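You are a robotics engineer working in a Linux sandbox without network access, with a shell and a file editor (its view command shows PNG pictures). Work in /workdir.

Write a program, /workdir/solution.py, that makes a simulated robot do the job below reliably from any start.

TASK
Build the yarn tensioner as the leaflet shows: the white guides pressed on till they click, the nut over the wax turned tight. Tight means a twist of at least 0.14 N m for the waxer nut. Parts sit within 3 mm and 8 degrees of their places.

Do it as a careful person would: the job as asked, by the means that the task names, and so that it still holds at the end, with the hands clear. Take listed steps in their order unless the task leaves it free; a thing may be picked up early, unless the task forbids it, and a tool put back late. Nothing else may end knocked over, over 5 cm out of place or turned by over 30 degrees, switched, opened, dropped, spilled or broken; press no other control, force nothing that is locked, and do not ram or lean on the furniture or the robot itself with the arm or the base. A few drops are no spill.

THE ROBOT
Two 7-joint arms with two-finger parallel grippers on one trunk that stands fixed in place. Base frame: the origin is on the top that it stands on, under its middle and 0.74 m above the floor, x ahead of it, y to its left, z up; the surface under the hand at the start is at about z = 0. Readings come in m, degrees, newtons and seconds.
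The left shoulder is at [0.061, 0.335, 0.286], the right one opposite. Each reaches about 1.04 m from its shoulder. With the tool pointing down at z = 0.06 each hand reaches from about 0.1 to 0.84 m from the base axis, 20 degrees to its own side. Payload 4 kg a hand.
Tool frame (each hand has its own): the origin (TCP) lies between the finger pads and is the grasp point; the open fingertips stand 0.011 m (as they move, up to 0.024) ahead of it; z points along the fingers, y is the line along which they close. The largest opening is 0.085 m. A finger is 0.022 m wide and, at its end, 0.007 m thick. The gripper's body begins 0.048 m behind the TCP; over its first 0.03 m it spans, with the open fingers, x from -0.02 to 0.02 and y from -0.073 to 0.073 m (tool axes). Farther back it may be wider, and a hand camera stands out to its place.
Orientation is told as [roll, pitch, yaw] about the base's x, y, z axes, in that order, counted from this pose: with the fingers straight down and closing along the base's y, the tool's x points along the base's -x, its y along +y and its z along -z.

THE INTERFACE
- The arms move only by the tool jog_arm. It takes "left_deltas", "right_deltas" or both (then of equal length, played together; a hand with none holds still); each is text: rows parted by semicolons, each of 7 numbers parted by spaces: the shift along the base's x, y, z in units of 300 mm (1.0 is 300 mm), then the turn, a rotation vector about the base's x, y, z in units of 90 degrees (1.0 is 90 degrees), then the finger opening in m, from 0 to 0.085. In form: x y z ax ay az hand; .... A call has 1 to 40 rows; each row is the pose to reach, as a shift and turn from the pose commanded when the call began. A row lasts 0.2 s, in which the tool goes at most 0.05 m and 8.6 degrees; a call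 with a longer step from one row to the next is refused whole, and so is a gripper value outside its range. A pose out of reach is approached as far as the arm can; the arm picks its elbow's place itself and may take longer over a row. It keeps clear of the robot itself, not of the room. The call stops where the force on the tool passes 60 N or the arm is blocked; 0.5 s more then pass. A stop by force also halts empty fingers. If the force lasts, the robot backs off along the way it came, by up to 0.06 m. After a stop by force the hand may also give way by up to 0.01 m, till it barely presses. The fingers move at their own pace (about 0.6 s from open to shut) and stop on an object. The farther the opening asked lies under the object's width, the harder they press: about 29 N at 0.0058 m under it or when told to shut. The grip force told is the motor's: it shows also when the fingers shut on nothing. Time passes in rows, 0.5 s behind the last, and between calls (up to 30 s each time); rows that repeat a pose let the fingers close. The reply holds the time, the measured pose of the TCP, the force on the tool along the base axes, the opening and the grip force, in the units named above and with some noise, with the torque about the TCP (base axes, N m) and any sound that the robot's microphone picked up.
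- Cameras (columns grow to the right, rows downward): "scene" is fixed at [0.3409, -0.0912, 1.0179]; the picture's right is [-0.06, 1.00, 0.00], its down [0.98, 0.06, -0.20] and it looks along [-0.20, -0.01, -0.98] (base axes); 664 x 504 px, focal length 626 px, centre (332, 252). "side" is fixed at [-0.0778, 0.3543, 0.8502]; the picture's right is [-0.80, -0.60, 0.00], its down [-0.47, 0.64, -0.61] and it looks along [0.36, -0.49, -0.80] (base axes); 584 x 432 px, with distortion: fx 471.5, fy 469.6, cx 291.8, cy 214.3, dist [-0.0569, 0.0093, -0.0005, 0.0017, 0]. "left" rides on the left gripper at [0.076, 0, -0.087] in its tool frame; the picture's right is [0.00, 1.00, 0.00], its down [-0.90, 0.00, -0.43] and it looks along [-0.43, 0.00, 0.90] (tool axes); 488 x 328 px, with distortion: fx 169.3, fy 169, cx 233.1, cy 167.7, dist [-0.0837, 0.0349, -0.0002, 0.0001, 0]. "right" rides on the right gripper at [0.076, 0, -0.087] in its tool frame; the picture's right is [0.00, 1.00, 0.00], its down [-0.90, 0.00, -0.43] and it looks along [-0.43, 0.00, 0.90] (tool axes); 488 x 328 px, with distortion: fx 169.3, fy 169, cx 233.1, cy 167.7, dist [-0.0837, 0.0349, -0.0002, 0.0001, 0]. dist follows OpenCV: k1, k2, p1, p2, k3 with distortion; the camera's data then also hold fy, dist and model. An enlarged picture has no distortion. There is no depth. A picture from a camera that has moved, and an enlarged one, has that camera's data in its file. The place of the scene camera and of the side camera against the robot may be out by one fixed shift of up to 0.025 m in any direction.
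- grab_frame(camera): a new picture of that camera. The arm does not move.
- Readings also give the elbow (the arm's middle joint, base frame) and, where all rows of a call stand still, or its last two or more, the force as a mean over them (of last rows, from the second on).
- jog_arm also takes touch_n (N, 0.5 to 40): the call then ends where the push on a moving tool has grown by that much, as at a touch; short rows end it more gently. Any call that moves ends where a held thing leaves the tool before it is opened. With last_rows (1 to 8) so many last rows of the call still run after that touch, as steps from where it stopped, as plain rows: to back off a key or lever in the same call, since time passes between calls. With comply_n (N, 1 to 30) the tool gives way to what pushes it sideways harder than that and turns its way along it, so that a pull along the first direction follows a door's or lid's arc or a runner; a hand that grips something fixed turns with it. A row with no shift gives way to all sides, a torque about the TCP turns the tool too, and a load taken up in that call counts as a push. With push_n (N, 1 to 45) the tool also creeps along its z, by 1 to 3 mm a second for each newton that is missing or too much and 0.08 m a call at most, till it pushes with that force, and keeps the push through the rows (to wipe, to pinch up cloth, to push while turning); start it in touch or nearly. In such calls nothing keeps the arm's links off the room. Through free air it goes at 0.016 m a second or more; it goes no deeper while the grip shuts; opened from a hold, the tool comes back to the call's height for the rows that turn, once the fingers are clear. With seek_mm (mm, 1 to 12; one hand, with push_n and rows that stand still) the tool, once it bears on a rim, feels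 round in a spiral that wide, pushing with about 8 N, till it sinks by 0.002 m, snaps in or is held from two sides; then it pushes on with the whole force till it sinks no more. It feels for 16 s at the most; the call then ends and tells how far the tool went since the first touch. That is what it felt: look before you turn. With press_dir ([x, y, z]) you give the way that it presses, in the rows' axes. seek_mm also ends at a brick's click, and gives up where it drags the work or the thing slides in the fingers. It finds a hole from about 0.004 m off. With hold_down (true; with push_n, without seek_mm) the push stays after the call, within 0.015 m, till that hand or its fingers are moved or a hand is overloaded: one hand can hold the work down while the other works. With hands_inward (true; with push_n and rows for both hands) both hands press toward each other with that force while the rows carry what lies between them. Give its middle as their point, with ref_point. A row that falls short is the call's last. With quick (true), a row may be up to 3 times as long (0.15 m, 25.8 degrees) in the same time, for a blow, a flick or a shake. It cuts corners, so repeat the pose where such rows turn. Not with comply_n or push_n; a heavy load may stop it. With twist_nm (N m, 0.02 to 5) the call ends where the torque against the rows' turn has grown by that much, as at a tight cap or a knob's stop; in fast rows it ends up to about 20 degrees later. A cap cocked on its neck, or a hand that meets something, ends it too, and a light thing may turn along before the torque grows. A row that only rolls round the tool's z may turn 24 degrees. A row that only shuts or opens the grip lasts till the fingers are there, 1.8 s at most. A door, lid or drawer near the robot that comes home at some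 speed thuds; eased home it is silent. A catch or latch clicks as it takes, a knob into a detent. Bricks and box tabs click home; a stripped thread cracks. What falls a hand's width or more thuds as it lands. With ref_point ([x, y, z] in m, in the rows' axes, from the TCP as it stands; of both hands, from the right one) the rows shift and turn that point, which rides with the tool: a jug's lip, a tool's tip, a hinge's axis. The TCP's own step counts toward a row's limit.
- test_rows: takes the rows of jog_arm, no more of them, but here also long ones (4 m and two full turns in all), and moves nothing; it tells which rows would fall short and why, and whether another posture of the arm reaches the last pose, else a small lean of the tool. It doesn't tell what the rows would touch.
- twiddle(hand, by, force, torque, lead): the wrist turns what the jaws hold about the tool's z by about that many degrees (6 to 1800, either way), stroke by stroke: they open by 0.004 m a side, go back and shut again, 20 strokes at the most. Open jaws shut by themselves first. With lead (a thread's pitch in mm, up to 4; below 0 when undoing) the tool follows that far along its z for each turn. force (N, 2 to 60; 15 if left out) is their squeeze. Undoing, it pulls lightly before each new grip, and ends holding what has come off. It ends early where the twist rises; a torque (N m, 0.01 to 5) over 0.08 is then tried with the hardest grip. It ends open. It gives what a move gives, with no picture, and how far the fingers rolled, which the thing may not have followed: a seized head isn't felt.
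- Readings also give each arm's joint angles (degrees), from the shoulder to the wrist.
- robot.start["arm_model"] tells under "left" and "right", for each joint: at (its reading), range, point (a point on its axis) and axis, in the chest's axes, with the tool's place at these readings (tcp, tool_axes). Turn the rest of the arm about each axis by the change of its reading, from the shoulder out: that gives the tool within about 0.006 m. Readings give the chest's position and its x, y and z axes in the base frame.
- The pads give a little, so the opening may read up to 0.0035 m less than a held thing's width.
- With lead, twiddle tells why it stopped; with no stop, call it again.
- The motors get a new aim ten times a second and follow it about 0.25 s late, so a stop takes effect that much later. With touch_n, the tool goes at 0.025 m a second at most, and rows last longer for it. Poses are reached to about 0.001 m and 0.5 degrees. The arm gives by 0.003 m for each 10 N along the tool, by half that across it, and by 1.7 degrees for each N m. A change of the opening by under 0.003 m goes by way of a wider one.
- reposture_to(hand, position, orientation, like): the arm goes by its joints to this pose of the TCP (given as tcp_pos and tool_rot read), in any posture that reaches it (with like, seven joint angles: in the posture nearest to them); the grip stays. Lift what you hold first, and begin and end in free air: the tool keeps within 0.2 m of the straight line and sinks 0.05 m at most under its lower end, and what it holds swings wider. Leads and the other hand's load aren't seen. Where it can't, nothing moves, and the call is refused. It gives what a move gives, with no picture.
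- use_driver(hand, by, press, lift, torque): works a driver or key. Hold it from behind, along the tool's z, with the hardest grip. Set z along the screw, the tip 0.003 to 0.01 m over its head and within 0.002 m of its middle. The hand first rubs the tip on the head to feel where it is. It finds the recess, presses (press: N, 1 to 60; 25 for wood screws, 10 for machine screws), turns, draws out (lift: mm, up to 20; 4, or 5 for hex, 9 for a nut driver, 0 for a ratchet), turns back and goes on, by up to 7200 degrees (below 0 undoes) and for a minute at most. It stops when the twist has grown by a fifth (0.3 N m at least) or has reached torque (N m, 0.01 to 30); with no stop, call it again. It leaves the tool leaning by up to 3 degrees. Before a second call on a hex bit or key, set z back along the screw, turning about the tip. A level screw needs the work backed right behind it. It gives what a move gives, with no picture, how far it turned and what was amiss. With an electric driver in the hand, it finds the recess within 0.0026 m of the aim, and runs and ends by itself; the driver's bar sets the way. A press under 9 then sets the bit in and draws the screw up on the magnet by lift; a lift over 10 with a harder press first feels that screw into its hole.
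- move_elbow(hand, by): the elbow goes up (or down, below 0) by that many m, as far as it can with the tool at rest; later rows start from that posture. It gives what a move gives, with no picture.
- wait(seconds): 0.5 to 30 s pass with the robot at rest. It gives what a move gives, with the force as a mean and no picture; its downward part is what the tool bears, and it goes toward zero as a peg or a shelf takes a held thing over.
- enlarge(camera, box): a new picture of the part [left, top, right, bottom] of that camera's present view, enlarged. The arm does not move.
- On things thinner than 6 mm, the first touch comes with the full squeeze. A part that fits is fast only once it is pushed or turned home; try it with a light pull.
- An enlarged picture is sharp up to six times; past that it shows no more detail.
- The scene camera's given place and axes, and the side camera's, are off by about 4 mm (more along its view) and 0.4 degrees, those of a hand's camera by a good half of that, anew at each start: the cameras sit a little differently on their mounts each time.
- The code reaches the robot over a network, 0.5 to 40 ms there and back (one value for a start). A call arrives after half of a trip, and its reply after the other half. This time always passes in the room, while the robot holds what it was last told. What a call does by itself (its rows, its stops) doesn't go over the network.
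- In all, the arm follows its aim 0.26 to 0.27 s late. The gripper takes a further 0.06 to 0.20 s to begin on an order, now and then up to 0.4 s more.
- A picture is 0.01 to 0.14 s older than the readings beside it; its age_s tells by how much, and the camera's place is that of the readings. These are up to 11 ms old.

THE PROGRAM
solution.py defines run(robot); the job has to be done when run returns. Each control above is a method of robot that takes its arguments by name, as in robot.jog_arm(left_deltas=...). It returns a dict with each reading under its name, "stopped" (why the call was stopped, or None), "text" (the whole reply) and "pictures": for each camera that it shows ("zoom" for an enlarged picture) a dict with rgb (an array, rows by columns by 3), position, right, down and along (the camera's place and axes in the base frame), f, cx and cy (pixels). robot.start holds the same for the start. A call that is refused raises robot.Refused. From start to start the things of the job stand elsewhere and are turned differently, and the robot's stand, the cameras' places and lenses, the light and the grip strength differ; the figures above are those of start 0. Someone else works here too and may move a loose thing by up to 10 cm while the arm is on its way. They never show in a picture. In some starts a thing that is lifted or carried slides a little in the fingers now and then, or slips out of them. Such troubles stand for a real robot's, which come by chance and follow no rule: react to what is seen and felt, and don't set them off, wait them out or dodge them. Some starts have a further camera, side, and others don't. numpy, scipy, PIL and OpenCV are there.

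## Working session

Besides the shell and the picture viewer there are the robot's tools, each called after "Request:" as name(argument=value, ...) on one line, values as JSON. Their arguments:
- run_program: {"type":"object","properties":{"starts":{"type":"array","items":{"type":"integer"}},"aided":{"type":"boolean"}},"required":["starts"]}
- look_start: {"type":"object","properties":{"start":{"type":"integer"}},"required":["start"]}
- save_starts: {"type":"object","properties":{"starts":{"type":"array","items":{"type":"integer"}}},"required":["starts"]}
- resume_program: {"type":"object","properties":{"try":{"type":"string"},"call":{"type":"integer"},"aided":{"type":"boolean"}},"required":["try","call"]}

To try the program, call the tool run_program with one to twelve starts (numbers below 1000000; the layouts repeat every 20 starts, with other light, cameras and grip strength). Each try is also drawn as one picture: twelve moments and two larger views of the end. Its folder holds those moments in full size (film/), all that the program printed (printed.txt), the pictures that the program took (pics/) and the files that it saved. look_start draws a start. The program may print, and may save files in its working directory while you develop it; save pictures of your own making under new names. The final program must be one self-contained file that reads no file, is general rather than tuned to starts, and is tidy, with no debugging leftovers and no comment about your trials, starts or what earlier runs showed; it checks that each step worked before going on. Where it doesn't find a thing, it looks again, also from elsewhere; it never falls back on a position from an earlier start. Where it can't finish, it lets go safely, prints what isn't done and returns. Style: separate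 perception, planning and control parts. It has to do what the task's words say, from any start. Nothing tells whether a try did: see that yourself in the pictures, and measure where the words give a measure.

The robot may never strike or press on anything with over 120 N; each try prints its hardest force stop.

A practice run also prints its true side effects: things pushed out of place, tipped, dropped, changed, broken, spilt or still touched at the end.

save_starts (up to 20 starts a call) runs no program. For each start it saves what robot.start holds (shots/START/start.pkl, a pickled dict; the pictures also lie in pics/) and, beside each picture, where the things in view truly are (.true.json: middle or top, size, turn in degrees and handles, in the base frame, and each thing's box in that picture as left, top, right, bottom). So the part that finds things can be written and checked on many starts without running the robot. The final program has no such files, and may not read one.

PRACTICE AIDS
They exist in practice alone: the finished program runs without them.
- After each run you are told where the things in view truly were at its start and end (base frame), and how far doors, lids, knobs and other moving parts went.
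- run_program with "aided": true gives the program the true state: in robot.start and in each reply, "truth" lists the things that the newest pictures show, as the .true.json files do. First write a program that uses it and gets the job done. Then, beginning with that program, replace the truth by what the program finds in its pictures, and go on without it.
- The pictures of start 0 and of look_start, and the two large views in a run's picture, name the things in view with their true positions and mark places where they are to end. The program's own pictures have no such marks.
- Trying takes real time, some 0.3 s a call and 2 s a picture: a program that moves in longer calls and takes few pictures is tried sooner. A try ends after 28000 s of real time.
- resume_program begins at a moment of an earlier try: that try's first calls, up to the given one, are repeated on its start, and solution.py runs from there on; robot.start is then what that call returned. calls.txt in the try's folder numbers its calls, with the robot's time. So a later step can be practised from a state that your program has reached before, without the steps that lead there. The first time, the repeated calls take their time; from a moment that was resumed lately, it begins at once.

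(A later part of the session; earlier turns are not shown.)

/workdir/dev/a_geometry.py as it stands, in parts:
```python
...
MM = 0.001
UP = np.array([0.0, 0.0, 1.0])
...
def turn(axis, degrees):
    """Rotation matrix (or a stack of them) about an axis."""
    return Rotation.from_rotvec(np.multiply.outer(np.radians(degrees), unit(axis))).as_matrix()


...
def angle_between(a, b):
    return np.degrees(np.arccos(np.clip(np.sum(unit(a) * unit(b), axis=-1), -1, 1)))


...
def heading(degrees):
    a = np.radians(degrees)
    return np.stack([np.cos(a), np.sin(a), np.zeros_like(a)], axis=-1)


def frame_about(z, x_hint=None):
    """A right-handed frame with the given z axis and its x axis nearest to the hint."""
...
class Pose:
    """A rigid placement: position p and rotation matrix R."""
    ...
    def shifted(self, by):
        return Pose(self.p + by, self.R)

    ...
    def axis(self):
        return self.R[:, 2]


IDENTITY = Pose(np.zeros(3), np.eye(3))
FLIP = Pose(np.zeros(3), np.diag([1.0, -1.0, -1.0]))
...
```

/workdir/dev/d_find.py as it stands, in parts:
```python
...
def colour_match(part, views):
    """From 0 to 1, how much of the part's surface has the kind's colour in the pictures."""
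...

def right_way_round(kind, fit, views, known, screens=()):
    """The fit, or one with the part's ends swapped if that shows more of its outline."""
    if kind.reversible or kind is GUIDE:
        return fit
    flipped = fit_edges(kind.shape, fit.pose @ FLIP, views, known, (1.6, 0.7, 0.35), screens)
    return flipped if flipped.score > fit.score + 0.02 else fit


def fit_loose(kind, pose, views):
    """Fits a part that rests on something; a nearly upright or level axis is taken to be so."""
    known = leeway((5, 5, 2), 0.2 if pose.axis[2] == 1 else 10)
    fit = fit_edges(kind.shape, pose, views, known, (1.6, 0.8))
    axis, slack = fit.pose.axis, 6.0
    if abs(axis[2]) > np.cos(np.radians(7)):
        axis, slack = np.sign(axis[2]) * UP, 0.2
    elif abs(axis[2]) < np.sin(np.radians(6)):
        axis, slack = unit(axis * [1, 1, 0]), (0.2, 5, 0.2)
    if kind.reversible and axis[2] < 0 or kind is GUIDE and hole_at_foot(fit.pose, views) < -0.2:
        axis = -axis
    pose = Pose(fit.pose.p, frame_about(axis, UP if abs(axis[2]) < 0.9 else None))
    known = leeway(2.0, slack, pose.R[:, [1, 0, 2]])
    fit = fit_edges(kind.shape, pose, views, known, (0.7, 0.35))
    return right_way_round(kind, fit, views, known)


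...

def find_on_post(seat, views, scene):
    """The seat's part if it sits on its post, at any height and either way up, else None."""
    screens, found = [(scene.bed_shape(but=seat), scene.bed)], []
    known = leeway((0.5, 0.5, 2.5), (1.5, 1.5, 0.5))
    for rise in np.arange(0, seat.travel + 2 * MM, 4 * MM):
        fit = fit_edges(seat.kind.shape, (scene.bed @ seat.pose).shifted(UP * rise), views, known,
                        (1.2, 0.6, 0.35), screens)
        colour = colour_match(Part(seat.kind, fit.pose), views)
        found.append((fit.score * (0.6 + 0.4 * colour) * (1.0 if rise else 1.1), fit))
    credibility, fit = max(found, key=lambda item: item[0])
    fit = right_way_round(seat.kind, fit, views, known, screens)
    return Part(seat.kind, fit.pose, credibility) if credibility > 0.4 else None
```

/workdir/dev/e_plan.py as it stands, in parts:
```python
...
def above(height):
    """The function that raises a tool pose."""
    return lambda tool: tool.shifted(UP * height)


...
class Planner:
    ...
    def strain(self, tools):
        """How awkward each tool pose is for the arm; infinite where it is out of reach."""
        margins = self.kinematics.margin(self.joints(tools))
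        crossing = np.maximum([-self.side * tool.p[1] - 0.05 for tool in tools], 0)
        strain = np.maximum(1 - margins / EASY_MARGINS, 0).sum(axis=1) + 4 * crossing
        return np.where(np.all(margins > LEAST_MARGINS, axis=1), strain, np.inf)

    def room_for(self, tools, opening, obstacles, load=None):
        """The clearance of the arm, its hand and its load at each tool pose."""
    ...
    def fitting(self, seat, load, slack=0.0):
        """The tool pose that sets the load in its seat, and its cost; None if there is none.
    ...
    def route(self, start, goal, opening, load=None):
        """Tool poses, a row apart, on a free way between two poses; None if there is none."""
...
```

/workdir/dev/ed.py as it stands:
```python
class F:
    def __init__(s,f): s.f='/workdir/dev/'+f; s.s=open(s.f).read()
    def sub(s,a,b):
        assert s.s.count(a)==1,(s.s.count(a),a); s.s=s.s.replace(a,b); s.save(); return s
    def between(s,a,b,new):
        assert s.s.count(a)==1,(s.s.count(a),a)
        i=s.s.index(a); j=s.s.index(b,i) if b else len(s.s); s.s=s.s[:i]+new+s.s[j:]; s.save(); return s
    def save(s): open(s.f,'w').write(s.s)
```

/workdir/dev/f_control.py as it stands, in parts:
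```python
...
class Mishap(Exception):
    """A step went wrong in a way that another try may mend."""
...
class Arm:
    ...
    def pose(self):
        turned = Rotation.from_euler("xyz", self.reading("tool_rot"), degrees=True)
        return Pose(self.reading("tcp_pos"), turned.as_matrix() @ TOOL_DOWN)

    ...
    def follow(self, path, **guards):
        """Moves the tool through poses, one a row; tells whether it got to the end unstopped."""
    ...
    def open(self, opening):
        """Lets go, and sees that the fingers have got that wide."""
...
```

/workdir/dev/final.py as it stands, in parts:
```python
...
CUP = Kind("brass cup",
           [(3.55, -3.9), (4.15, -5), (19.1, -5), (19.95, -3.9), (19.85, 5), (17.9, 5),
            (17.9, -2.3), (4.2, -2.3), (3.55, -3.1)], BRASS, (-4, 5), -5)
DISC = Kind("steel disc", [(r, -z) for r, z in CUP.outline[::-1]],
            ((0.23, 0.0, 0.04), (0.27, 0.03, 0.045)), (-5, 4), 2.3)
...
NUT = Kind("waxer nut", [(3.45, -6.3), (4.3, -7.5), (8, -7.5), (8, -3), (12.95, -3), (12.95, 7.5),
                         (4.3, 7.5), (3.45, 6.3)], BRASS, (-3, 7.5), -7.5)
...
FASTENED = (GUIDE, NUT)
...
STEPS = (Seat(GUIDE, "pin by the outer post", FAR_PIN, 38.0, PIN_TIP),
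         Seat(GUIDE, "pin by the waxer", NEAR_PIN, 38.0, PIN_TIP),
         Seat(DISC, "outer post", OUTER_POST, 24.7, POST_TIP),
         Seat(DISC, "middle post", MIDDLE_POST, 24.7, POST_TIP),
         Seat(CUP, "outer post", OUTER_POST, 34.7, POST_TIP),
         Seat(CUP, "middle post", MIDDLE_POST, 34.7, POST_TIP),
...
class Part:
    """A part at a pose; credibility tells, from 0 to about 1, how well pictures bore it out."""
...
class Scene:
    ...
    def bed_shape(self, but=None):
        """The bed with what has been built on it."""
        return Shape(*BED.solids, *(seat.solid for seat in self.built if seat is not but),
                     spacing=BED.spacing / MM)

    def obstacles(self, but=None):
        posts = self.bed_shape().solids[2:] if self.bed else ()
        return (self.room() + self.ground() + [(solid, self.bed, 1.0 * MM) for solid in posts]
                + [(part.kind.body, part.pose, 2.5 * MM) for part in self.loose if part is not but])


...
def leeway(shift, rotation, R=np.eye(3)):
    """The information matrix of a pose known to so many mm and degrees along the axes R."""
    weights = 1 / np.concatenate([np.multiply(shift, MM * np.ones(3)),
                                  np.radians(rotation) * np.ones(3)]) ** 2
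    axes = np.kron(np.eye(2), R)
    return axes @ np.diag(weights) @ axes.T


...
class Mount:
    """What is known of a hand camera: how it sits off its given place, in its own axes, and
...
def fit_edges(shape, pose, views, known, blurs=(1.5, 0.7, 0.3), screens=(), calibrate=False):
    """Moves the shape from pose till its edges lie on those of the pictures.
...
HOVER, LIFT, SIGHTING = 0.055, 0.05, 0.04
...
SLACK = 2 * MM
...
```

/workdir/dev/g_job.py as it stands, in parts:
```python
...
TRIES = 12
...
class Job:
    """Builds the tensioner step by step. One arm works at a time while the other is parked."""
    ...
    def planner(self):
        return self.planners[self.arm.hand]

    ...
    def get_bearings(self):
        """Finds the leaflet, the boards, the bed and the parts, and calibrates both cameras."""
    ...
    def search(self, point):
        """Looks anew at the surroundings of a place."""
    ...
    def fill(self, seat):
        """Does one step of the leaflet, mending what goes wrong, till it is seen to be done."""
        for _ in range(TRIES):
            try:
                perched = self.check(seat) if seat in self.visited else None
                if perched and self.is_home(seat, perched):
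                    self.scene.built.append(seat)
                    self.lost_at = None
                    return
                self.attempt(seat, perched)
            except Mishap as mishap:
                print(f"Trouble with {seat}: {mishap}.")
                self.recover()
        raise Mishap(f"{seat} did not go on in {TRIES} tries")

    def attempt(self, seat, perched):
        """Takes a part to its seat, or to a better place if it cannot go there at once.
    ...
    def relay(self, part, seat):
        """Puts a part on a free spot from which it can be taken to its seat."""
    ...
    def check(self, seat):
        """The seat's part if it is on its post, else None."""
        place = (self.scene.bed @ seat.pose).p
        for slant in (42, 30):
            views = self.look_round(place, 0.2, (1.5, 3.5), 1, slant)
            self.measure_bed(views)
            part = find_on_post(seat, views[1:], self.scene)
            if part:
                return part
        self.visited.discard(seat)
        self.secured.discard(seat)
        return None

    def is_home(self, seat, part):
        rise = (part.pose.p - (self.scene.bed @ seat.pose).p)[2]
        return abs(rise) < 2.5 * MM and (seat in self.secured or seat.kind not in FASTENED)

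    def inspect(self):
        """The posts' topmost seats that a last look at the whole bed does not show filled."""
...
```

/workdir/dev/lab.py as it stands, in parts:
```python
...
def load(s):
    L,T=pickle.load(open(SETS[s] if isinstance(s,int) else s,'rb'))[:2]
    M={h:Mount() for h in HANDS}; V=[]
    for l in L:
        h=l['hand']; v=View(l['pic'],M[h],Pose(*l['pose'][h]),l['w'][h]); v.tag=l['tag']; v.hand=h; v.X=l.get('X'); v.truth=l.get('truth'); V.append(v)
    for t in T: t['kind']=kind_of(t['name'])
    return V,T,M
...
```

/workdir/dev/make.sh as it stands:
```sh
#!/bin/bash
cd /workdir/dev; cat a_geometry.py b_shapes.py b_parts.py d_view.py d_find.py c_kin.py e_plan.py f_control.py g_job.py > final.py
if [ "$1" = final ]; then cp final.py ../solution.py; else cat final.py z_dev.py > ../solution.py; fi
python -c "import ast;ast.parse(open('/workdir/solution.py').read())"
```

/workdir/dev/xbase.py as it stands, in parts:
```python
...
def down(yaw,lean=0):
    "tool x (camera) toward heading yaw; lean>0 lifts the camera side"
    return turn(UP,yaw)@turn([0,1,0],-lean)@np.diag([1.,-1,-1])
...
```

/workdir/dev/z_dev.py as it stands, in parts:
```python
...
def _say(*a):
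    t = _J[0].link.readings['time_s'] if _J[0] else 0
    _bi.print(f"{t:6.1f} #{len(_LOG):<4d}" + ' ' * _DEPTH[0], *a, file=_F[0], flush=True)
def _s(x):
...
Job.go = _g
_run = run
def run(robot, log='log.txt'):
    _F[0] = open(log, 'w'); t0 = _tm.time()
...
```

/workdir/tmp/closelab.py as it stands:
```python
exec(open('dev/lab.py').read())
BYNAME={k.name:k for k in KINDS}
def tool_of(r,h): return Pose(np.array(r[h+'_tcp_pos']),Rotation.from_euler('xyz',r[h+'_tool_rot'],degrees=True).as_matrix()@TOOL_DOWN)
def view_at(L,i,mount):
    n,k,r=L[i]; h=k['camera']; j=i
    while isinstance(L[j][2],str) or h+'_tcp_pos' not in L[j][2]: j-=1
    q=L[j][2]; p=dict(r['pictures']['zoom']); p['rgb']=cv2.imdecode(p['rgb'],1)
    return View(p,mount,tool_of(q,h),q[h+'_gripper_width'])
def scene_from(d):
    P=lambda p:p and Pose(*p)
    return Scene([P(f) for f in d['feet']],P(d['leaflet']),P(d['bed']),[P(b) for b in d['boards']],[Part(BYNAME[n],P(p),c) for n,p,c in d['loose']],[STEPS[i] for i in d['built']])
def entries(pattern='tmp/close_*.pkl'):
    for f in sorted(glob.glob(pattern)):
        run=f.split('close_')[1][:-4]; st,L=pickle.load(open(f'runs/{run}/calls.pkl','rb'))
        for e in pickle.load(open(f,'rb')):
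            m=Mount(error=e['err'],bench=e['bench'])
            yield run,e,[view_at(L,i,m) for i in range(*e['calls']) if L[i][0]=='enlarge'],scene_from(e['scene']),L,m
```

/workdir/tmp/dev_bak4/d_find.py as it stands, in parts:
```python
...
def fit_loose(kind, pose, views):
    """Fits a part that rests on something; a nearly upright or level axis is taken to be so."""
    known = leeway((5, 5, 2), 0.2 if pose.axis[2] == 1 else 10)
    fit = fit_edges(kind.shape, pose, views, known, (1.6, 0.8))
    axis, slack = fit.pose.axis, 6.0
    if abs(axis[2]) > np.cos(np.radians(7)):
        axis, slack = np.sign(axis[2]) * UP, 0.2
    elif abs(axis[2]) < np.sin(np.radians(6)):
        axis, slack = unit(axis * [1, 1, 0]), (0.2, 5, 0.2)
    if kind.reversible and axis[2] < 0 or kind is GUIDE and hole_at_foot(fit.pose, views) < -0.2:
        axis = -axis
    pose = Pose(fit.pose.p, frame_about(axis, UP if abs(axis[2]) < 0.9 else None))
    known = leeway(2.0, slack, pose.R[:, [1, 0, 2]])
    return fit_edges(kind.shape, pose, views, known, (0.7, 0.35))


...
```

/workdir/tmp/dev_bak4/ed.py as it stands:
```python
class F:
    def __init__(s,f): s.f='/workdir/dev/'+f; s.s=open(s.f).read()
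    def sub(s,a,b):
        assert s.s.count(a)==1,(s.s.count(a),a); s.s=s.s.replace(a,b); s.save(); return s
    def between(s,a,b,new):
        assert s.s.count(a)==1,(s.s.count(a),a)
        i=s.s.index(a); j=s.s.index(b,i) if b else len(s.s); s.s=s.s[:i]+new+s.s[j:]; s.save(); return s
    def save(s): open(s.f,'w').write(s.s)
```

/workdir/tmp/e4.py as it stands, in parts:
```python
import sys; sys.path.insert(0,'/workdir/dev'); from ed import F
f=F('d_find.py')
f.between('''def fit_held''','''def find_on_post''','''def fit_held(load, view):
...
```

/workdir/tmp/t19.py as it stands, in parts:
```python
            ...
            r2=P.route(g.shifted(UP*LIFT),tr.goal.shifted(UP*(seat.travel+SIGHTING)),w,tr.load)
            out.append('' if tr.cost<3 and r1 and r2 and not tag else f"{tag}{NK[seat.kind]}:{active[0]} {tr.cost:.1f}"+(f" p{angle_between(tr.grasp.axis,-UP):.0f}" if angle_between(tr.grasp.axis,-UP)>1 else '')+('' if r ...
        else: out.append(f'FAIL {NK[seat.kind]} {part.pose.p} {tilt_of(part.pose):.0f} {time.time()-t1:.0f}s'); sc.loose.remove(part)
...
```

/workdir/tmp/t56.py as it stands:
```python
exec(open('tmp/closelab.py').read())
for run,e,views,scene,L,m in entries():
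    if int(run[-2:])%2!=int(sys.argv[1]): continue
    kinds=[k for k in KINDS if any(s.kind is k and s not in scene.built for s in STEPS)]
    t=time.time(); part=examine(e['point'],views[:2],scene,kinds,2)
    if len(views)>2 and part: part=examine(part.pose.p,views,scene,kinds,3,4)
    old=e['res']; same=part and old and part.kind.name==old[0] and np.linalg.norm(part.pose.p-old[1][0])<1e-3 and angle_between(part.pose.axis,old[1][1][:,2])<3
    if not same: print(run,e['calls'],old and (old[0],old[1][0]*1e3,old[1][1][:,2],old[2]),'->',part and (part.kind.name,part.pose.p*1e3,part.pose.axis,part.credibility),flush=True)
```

```bash
cd /workdir/dev; python - <<'E'
from ed import F
d=F('d_find.py')
d.between('''def right_way_round''','''def fit_loose''','''def fit_either_way(kind, pose, views, known, blurs, screens=()):
    """Fits a part as it is posed and, where that changes its outline, upside down."""
    ends = (IDENTITY, FLIP) if kind in (DISC, CUP, NUT) else (IDENTITY,)
    return max((fit_edges(kind.shape, pose @ end, views, known, blurs, screens) for end in ends),
               key=lambda fit: fit.score)


''')
d.sub('''    fit = fit_edges(kind.shape, pose, views, known, (1.6, 0.8))
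''','''    fit = fit_either_way(kind, pose, views, known, (1.6, 0.8, 0.45))
''')
d.sub('''    fit = fit_edges(kind.shape, pose, views, known, (0.7, 0.35))
    return right_way_round(kind, fit, views, known)
''','''    return fit_edges(kind.shape, pose, views, known, (0.7, 0.35))
''')
d.between('''def find_on_post''',None,'''def find_on_post(seat, views, scene):
    """The seat's part if it sits on its post, at any height and either way up, else None."""
    screens, found = [(scene.bed_shape(but=seat), scene.bed)], []
    for rise in np.arange(0, seat.travel + 2 * MM, 4 * MM):
        fit = fit_either_way(seat.kind, (scene.bed @ seat.pose).shifted(UP * rise), views,
                             leeway((0.5, 0.5, 2.5), (1.5, 1.5, 0.5)), (1.2, 0.6, 0.35), screens)
        part = Part(seat.kind, fit.pose)
        part.credibility = fit.score * (0.6 + 0.4 * colour_match(part, views)) * (
            1.0 if rise else 1.1)
        found.append(part)
    best = max(found, key=lambda part: part.credibility)
    return best if best.credibility > 0.4 else None
''')
E
cat > ../tmp/t57.py <<'E'
"""find_on_post on the recorded checks"""
exec(open('tmp/closelab.py').read()); import re
for f in sorted(glob.glob('tmp/close_013*.pkl'))[int(sys.argv[1])::2]:
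    run=f.split('close_')[1][:-4]; st,L=pickle.load(open(f'runs/{run}/calls.pkl','rb')); E=pickle.load(open(f,'rb')); out=[]; seat=None
    for line in open(f'runs/{run}/log.txt'):
        if '> check' in line: seat=next(s for s in STEPS if str(s) in line)
        if '> inspect' in line: seat=None
        m=re.search(r'#(\d+)\s+= fit_bed fit<\[(.*?)\] z\[(.*?)\] x(\S+)>',line)
        if m: i=int(m[1]); z=np.array(m[3].split(),float); bed=Pose(np.array(m[2].split(),float)*MM,frame_about(z,heading(float(m[4]))))
        if '= find_on_post' in line and seat and len(out)<14:
            h=L[i-1][1]['camera']; e=[e for e in E if e['hand']==h]
            if not e: continue
            e=e[0]; mo=Mount(error=e['err'],bench=e['bench']); sc=scene_from(e['scene']); sc.bed=bed; sc.built=list(STEPS[:STEPS.index(seat)])
            p=find_on_post(seat,[view_at(L,i-1,mo)],sc)
            out.append(f"{NK[seat.kind]}:"+(f"{(p.pose.p-(bed@seat.pose).p)[2]*1e3:.1f}{'' if p.pose.axis[2]>0 else 'FLIP'}/{p.credibility*100:.0f}" if p else 'None'))
    print(run[-2:],*out,flush=True)
E
cd ..; export OMP_NUM_THREADS=1; (python tmp/t57.py 0; python tmp/t56.py 0) > tmp/o0.txt 2>&1 & (python tmp/t57.py 1; python tmp/t56.py 1) > tmp/o1.txt 2>&1; wait; cat tmp/o0.txt tmp/o1.txt
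```

```text
41 guide:1.1/65 guide:0.3/61 disc:7.1FLIP/60 disc:6.9FLIP/59 disc:7.7FLIP/61 disc:7.2FLIP/59 disc:7.3FLIP/60 disc:7.5FLIP/59 disc:7.6FLIP/59 disc:7.8FLIP/58 disc:7.9FLIP/58 disc:7.3FLIP/58
44 guide:0.8/61 guide:-0.0/65 disc:-0.4/80 disc:-0.3/80 cup:-0.4/62 cup:-0.0/74 red:-0.4/57 blue:-0.2/70 wax:0.1/67 cover:-0.1/69 nut:0.4/67
48 guide:0.9/77 guide:0.9/71 disc:-0.1/81 disc:-0.6/78 cup:-0.2/72 cup:-0.7/75 red:-0.7/69 blue:-0.2/66 wax:1.7/77 cover:1.1/70 nut:0.5/76
52 guide:0.9/72 guide:0.1/66 disc:-0.2/69 disc:-0.3/78 cup:-0.4/72 cup:0.3/74 red:0.4/66 blue:-0.3/69 wax:0.6/72 cover:0.5/68 nut:0.8/69
54 guide:1.0/69 guide:0.2/69 disc:0.0/81 disc:0.2/81 cup:-0.9/78 cup:-0.5/75 red:0.7/66 blue:-0.1/66 wax:0.3/76 cover:0.3/73 nut:0.9/78
56 guide:0.6/74 guide:1.0/78 disc:-0.2/78 disc:0.2/73 cup:-0.5/67 cup:-0.4/66 red:0.0/63 blue:0.1/66 wax:0.6/77 cover:-0.2/74 nut:0.6/78 nut:0.4/79
43 guide:None guide:None guide:0.4/69 guide:1.1/75 disc:-0.4/74 disc:-0.7/77 cup:0.1/67 cup:-1.0/73 red:-0.5/65 blue:-0.6/68 wax:0.3/72 cover:-0.7/66 nut:0.1/75
45 guide:0.9/67 guide:0.2/69 disc:-0.5/79 disc:0.3/74 cup:-0.7/76 cup:0.0/69 red:-0.6/62 blue:-0.4/63 wax:0.5/74 cover:-0.1/70 nut:0.4/75
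50 guide:0.5/58 guide:0.6/66 disc:0.2/76 disc:0.5/75 cup:-0.1/74 cup:-0.5/74 red:0.2/57 blue:0.1/60 wax:0.5/76 cover:0.1/62 nut:1.0/73
53 guide:0.7/74 guide:0.6/80 disc:-0.8/72 disc:-0.4/81 cup:-0.2/68 cup:-0.8/68 red:-0.5/70 blue:-0.3/64 wax:-0.5/74 cover:-0.3/69 nut:0.9/74
55 guide:0.5/79 guide:1.1/74 disc:0.2/84 disc:-0.6/78 cup:-0.4/73 cup:-0.4/72 red:0.2/67 blue:-0.5/66 wax:0.2/76 cover:-0.1/74 nut:0.4/76
59 guide:1.0/58 guide:1.0/69 disc:0.4/69 disc:-0.5/76 cup:-0.0/74 cup:-0.1/75 red:-0.2/64 blue:-0.2/63 wax:0.2/76 cover:-1.0/68 nut:0.4/73
013_start41 (160, 164) ('steel disc', array([333.45, 151.03,   1.95]), array([0., 0., 1.]), np.float64(0.5273323571511422)) -> ('steel disc', array([333.19, 151.17,   4.11]), array([-0., -0., -1.]), np.float64(0.5941950867789354))
013_start55 (126, 130) ('steel disc', array([174.03, 300.47,   4.72]), array([0., 0., 1.]), np.float64(0.6348535123823302)) -> ('steel disc', array([173.96, 300.58,   4.35]), array([0.05, 0.  , 1.  ]), np.float64(0.6446061233070481))
```

```bash
cd /workdir; for d in runs/01[013]_start*; do grep -H -A45 "has left the" $d/log.txt | grep -E "has left|= look_closely|> search " | cut -c1-170 | uniq | head -12; done | sed 's/runs\///; s/\/log.txt//' | cut -c1-150 | head -90
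```

```text
011_start22: 622.3 #305    ! lift the steel disc has left the right fingers
011_start22- 625.6 #307   > search  [252.9 371.9  40. ]
011_start22- 649.6 #319   = look_closely steel disc<[252.8 371.1   5. ] z[-0.02 -0.07  1.  ] x-0.1>c0.64 (3s)
011_start22- 706.0 #349   = look_closely brass cup<[304.  191.3  16.2] z[ 0. -0.  1.] x0.0>c0.74 (3s)
011_start22: 820.7 #416    ! thread the red weight has left the right fingers
011_start22- 823.0 #418   > search  [343.9 -65.5 125.5]
011_start22- 844.6 #429   = look_closely red weight<[396.7 -14.6  10. ] z[-0.  0.  1.] x0.0>c0.72 
011_start22- 904.4 #460   = look_closely blue weight<[443.9 218.9  12.2] z[ 0.93 -0.38  0.  ] x157.9>c0.68 (8s)
011_start22:1366.4 #653    ! lift the waxer nut has left the right fingers
011_start22-1369.5 #655   > search  [ 385.  -345.1   48.9]
011_start22-1388.9 #666   = look_closely waxer nut<[ 384.4 -345.    19.1] z[0. 0. 1.] x-0.0>c0.76 
011_start26: 526.1 #287    ! thread the red weight has left the left fingers
011_start26- 528.6 #289   > search  [ 326.2 -193.9  117.1]
011_start26- 560.6 #305   = look_closely red weight<[ 333.3 -194.6   10.5] z[-0.62  0.78 -0.  ] x128.3>c0.55 (6s)
011_start26- 609.1 #315   = look_closely red weight<[ 333.4 -194.5   10.3] z[-0.62  0.78  0.  ] x-51.5>c0.52 (8s)
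011_start26- 657.3 #325   = look_closely red weight<[ 333.4 -194.6   10.5] z[-0.62  0.79 -0.  ] x128.2>c0.52 (7s)
011_start26- 707.8 #336   = look_closely red weight<[ 333.3 -194.5   10.6] z[-0.62  0.78  0.  ] x-53.2>c0.53 (8s)
011_start26- 759.8 #346   = look_closely red weight<[ 333.4 -194.6   10.4] z[ 0.62 -0.79  0.  ] x128.1>c0.52 (8s)
011_start37: 586.9 #273    ! thread the brass cup has left the right fingers
011_start37- 589.2 #275   > search  [261.9 -52.5 127.3]
011_start37- 612.3 #287   = look_closely brass cup<[290.5  32.8   2.7] z[ 0. -0.  1.] x0.0>c0.69 
011_start37- 662.8 #315   = look_closely brass cup<[145.8 430.2   3.8] z[-0.  0.  1.] x0.0>c0.76 (3s)
011_start37: 694.5 #326    ! thread the brass cup has left the right fingers
011_start37- 696.9 #328   > search  [223.2  13.4 128.4]
011_start37- 721.3 #340   = look_closely brass cup<[248.2 109.6   2.9] z[ 0. -0.  1.] x0.0>c0.68 (3s)
011_start37- 776.8 #370   = look_closely red weight<[352.3 353.3  16.5] z[0. 0. 1.] x-0.0>c0.52 
011_start37: 911.9 #438    ! is_held_down the wax roll has left the left fingers
011_start37- 914.4 #440   > search  [168.7  -3.4  98.3]
011_start37- 932.9 #451   = look_closely wax roll<[183.   26.4   6.7] z[-0. -0.  1.] x27.2>c0.73 
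011_start37- 976.8 #478   = look_closely wax cover<[ 380.2 -305.3   12.2] z[-0. -0.  1.] x-0.0>c0.64 
013_start41: 277.1 #151    ! lift the steel disc has left the left fingers
013_start41- 279.8 #153   > search  [332.2 191.9  82.7]
013_start41- 304.9 #164   = look_closely steel disc<[333.5 151.    2. ] z[0. 0. 1.] x0.0>c0.53 
013_start48: 478.1 #269    ! thread the brass cup has left the left fingers
013_start48- 479.3 #270   > search  [514.  272.3 191.1]
013_start48- 498.1 #281   = look_closely brass cup<[515.4 269.7   6.3] z[0. 0. 1.] x-0.0>c0.75 
013_start48- 543.0 #308   = look_closely red weight<[152.  150.2   8.5] z[-0.  0.  1.] x0.0>c0.69 
```

```bash
cd /workdir/dev; python - <<'E'
from ed import F
g=F('g_job.py')
g.sub('''        """Does one step of the leaflet, mending what goes wrong, till it is seen to be done."""
        for _ in range(TRIES):''','''        """Does one step of the leaflet, mending what goes wrong, till it is seen to be done.

        A part that will not go home on its post is taken off and begun with anew."""
        misfits = 0
        for _ in range(TRIES):''')
g.sub('''                self.attempt(seat, perched)
''','''                misfits = misfits + 1 if perched and seat.kind not in FASTENED else 0
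                if misfits > 2:
                    self.relay(perched, seat)
                else:
                    self.attempt(seat, perched)
''')
g.sub('''        return abs(rise) < 2.5 * MM and (seat in self.secured or seat.kind not in FASTENED)
''','''        return (abs(rise) < 2.5 * MM and angle_between(part.pose.axis, UP) < 7
                and (seat in self.secured or seat.kind not in FASTENED))
''')
z=F('z_dev.py')
z.sub('''_run = run
''','''_STRESS = globals().get('_STRESS', 0)
_thread = Job.thread; _dropped = set()
def _t(self, seat):
    arm = self.arm
    rng = np.random.default_rng([int(self.link.robot.start['left_tcp_pos'][0] * 1e4), int(abs(self.link.robot.start['right_tcp_pos'][1]) * 1e4), STEPS.index(seat)])
    if seat not in _dropped and rng.random() < _STRESS:
        _dropped.add(seat)
        found = self.planner.fitting(seat, arm.load, SLACK)
        path = found and self.planner.route(arm.aim, above(seat.travel + SIGHTING)(found[0]), arm.width, arm.load)
        if path:
            k = int(rng.random() * len(path)); arm.follow(path[:k + 1])
            for _ in range(20):
                goal = Pose(arm.aim.p + UP * .01, turn(heading(rng.random() * 360), rng.uniform(0, 60)) @ arm.aim.R)
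                way = between(arm.aim, goal, .02)
                if np.isfinite(self.planner.strain(way)).all() and self.planner.room_for(way, arm.width + .014, self.scene.obstacles(), arm.load).min() > .008:
                    arm.follow(way); break
            _say('DROP', seat, _s(arm.aim))
            arm.open(arm.width + .014); arm.dropped_at = arm.pose.p
            raise Mishap('dropped on purpose')
    return _thread(self, seat)
if _STRESS:
    Job.thread = _t
    def _b(self):
        self.get_bearings(); bad = set()
        for seat in STEPS:
            if seat.x in bad: continue
            try: self.fill(seat)
            except Mishap as e: print('FAILED', e); bad.add(seat.x)
        _say('inspect', [str(s) for s in self.inspect()])
    Job.build = _b
_run = run
''')
open('make.sh','w').write('''#!/bin/bash
cd /workdir/dev; cat a_geometry.py b_shapes.py b_parts.py d_view.py d_find.py c_kin.py e_plan.py f_control.py g_job.py > final.py
if [ "$1" = final ]; then cp final.py ../solution.py; else (cat final.py; echo "_STRESS = ${1:-0}"; cat z_dev.py) > ../solution.py; fi
python -c "import ast;ast.parse(open('/workdir/solution.py').read())"
''')
E
./make.sh 0.6; cd ..; python tmp/lint.py; OMP_NUM_THREADS=1 timeout 500 python dev/replay.py runs/013_start44 130; tail -30 tmp/replay.txt | cut -c1-200
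```

```text
undefined {}
unused []
long []
built 1 real 138 cpu 141
diverged at 113: jog_arm vs enlarge
 137.7 #72    = plan_fitting T(left p0 g<[ 0.   0.  16.9] z[ 0.  0. -1.] x-150.0> o34 goal<[316.7  38.5  53.8] z[ 0.  0. -1.] x-89.9> c0.9) 
 137.7 #72    > pick  T(left p0 g<[ 0.   0.  16.9] z[ 0.  0. -1.] x-150.0> o34 goal<[316.7  38.5  53.8] z[ 0.  0. -1.] x-89.9> c0.9)
 145.5 #74     = fit_again <[427.3 -93.1  16.9] z[0. 0. 1.] x0.0> 
 148.1 #77        . jog_arm {'touch_n': 4} [427.7 -92.8  32.9] F [-0.4, 0.3, -0.9] M [0.02, -0.01, 0.04] R [0.0, 0.0, 29.8]  w 0.0345 0.2   
 151.8 #78    > lift 
 151.8 #79        . jog_arm {'touch_n': 8} [427.3 -92.7  46.1] F [-1.2, -0.5, 0.0] M [-0.02, -0.01, 0.0] R [-0.1, 0.0, 29.8]  w 0.0177 22.8   
 154.5 #81     = fit_held porcelain guide<[ 0.9 -0.8 16. ] z[ 0.01 -0.   -1.  ] x-0.2>c0.72 
 154.5 #81    > thread  the porcelain guide on the pin by the outer post
 157.3 #83     = fit_bed fit<[316.6 -82.6  -1.8] z[-0. -0.  1.] x-89.9>s0.76 
 159.0 #85     = fit_held porcelain guide<[ 1.9 -1.6 16.3] z[-0. -0. -1.] x-0.2>c0.63 
 159.0 #86     = fit_bed fit<[316.5 -82.5  -1.9] z[ 0. -0.  1.] x-89.9>s0.75 
 159.0 #86     > lower  the porcelain guide on the pin by the outer post <[314.8  40.2  52.9] z[ 0.    0.01 -1.  ] x-90.1> -0.0000
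 160.8 #88         . jog_arm {'touch_n': 5} [314.5  40.4  61.8] F [1.2, 0.5, -0.2] M [0.02, 0.02, 0.01] R [0.0, -0.2, 89.9]  w 0.0175 22.4   
 163.4 #88     = lower True 
 163.4 #88    > press_home  the porcelain guide on the pin by the outer post 0
 163.4 #89        . jog_arm {'touch_n': 9} [315.1  40.5  52.8] F [-0.7, -1.2, 0.9] M [-0.04, -0.06, 0.03] R [0.0, -0.2, 89.9]  w 0.0175 23.0 stopped in row 15 (left hand): the force on the tool change
 171.7 #93    > check  the porcelain guide on the pin by the outer post
 175.4 #97     = fit_bed fit<[317.  -82.   -1.5] z[ 0. -0.  1.] x-89.9>s0.63 
 175.4 #97     = find_on_post porcelain guide<[316.6  38.8  37.4] z[-0.01 -0.01  1.  ] x-89.9>c0.60 
 175.4 #97    = check porcelain guide<[316.6  38.8  37.4] z[-0.01 -0.01  1.  ] x-89.9>c0.60 
 175.4 #97   > fill  the porcelain guide on the pin by the waxer
 175.4 #97    > look_closely  [ 238.8 -367.    21.2]
 190.6 #103   = look_closely porcelain guide<[ 242.9 -369.6   25.5] z[-0.  0.  1.] x0.3>c0.62 (5s)
 190.6 #103   = plan_fitting T(right p22 g<[ 2.4 -1.4  9.8] z[-0.32  0.19 -0.93] x-30.0> o34 goal<[ 319.2 -206.3   45.7] z[-0.27  0.27 -0.93] x-44.9> c2.4) 
 190.6 #103   > pick  T(right p22 g<[ 2.4 -1.4  9.8] z[-0.32  0.19 -0.93] x-30.0> o34 goal<[ 319.2 -206.3   45.7] z[-0.27  0.27 -0.93] x-44.9> c2.4)
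 196.1 #105    = fit_again <[ 242.7 -369.4   25.9] z[-0.  0.  1.] x0.3> 
 198.7 #108       . jog_arm {'touch_n': 4} [ 245.1 -371.8   36.9] F [0.0, 0.5, 0.1] M [-0.01, -0.04, -0.01] R [-0.1, -21.9, 150.2]  w 0.0343 0.0   
 202.4 #109   > lift 
 202.4 #110       . jog_arm {'touch_n': 8} [ 245.6 -372.8   48.1] F [0.6, -0.2, -0.2] M [0.04, 0.01, 0.0] R [-0.1, -21.9, 150.2]  w 0.0178 25.5   
 205.1 #112    = fit_held porcelain guide<[ 1.2  0.1 10.5] z[-0.35 -0.   -0.94] x-0.1>c0.62 
```

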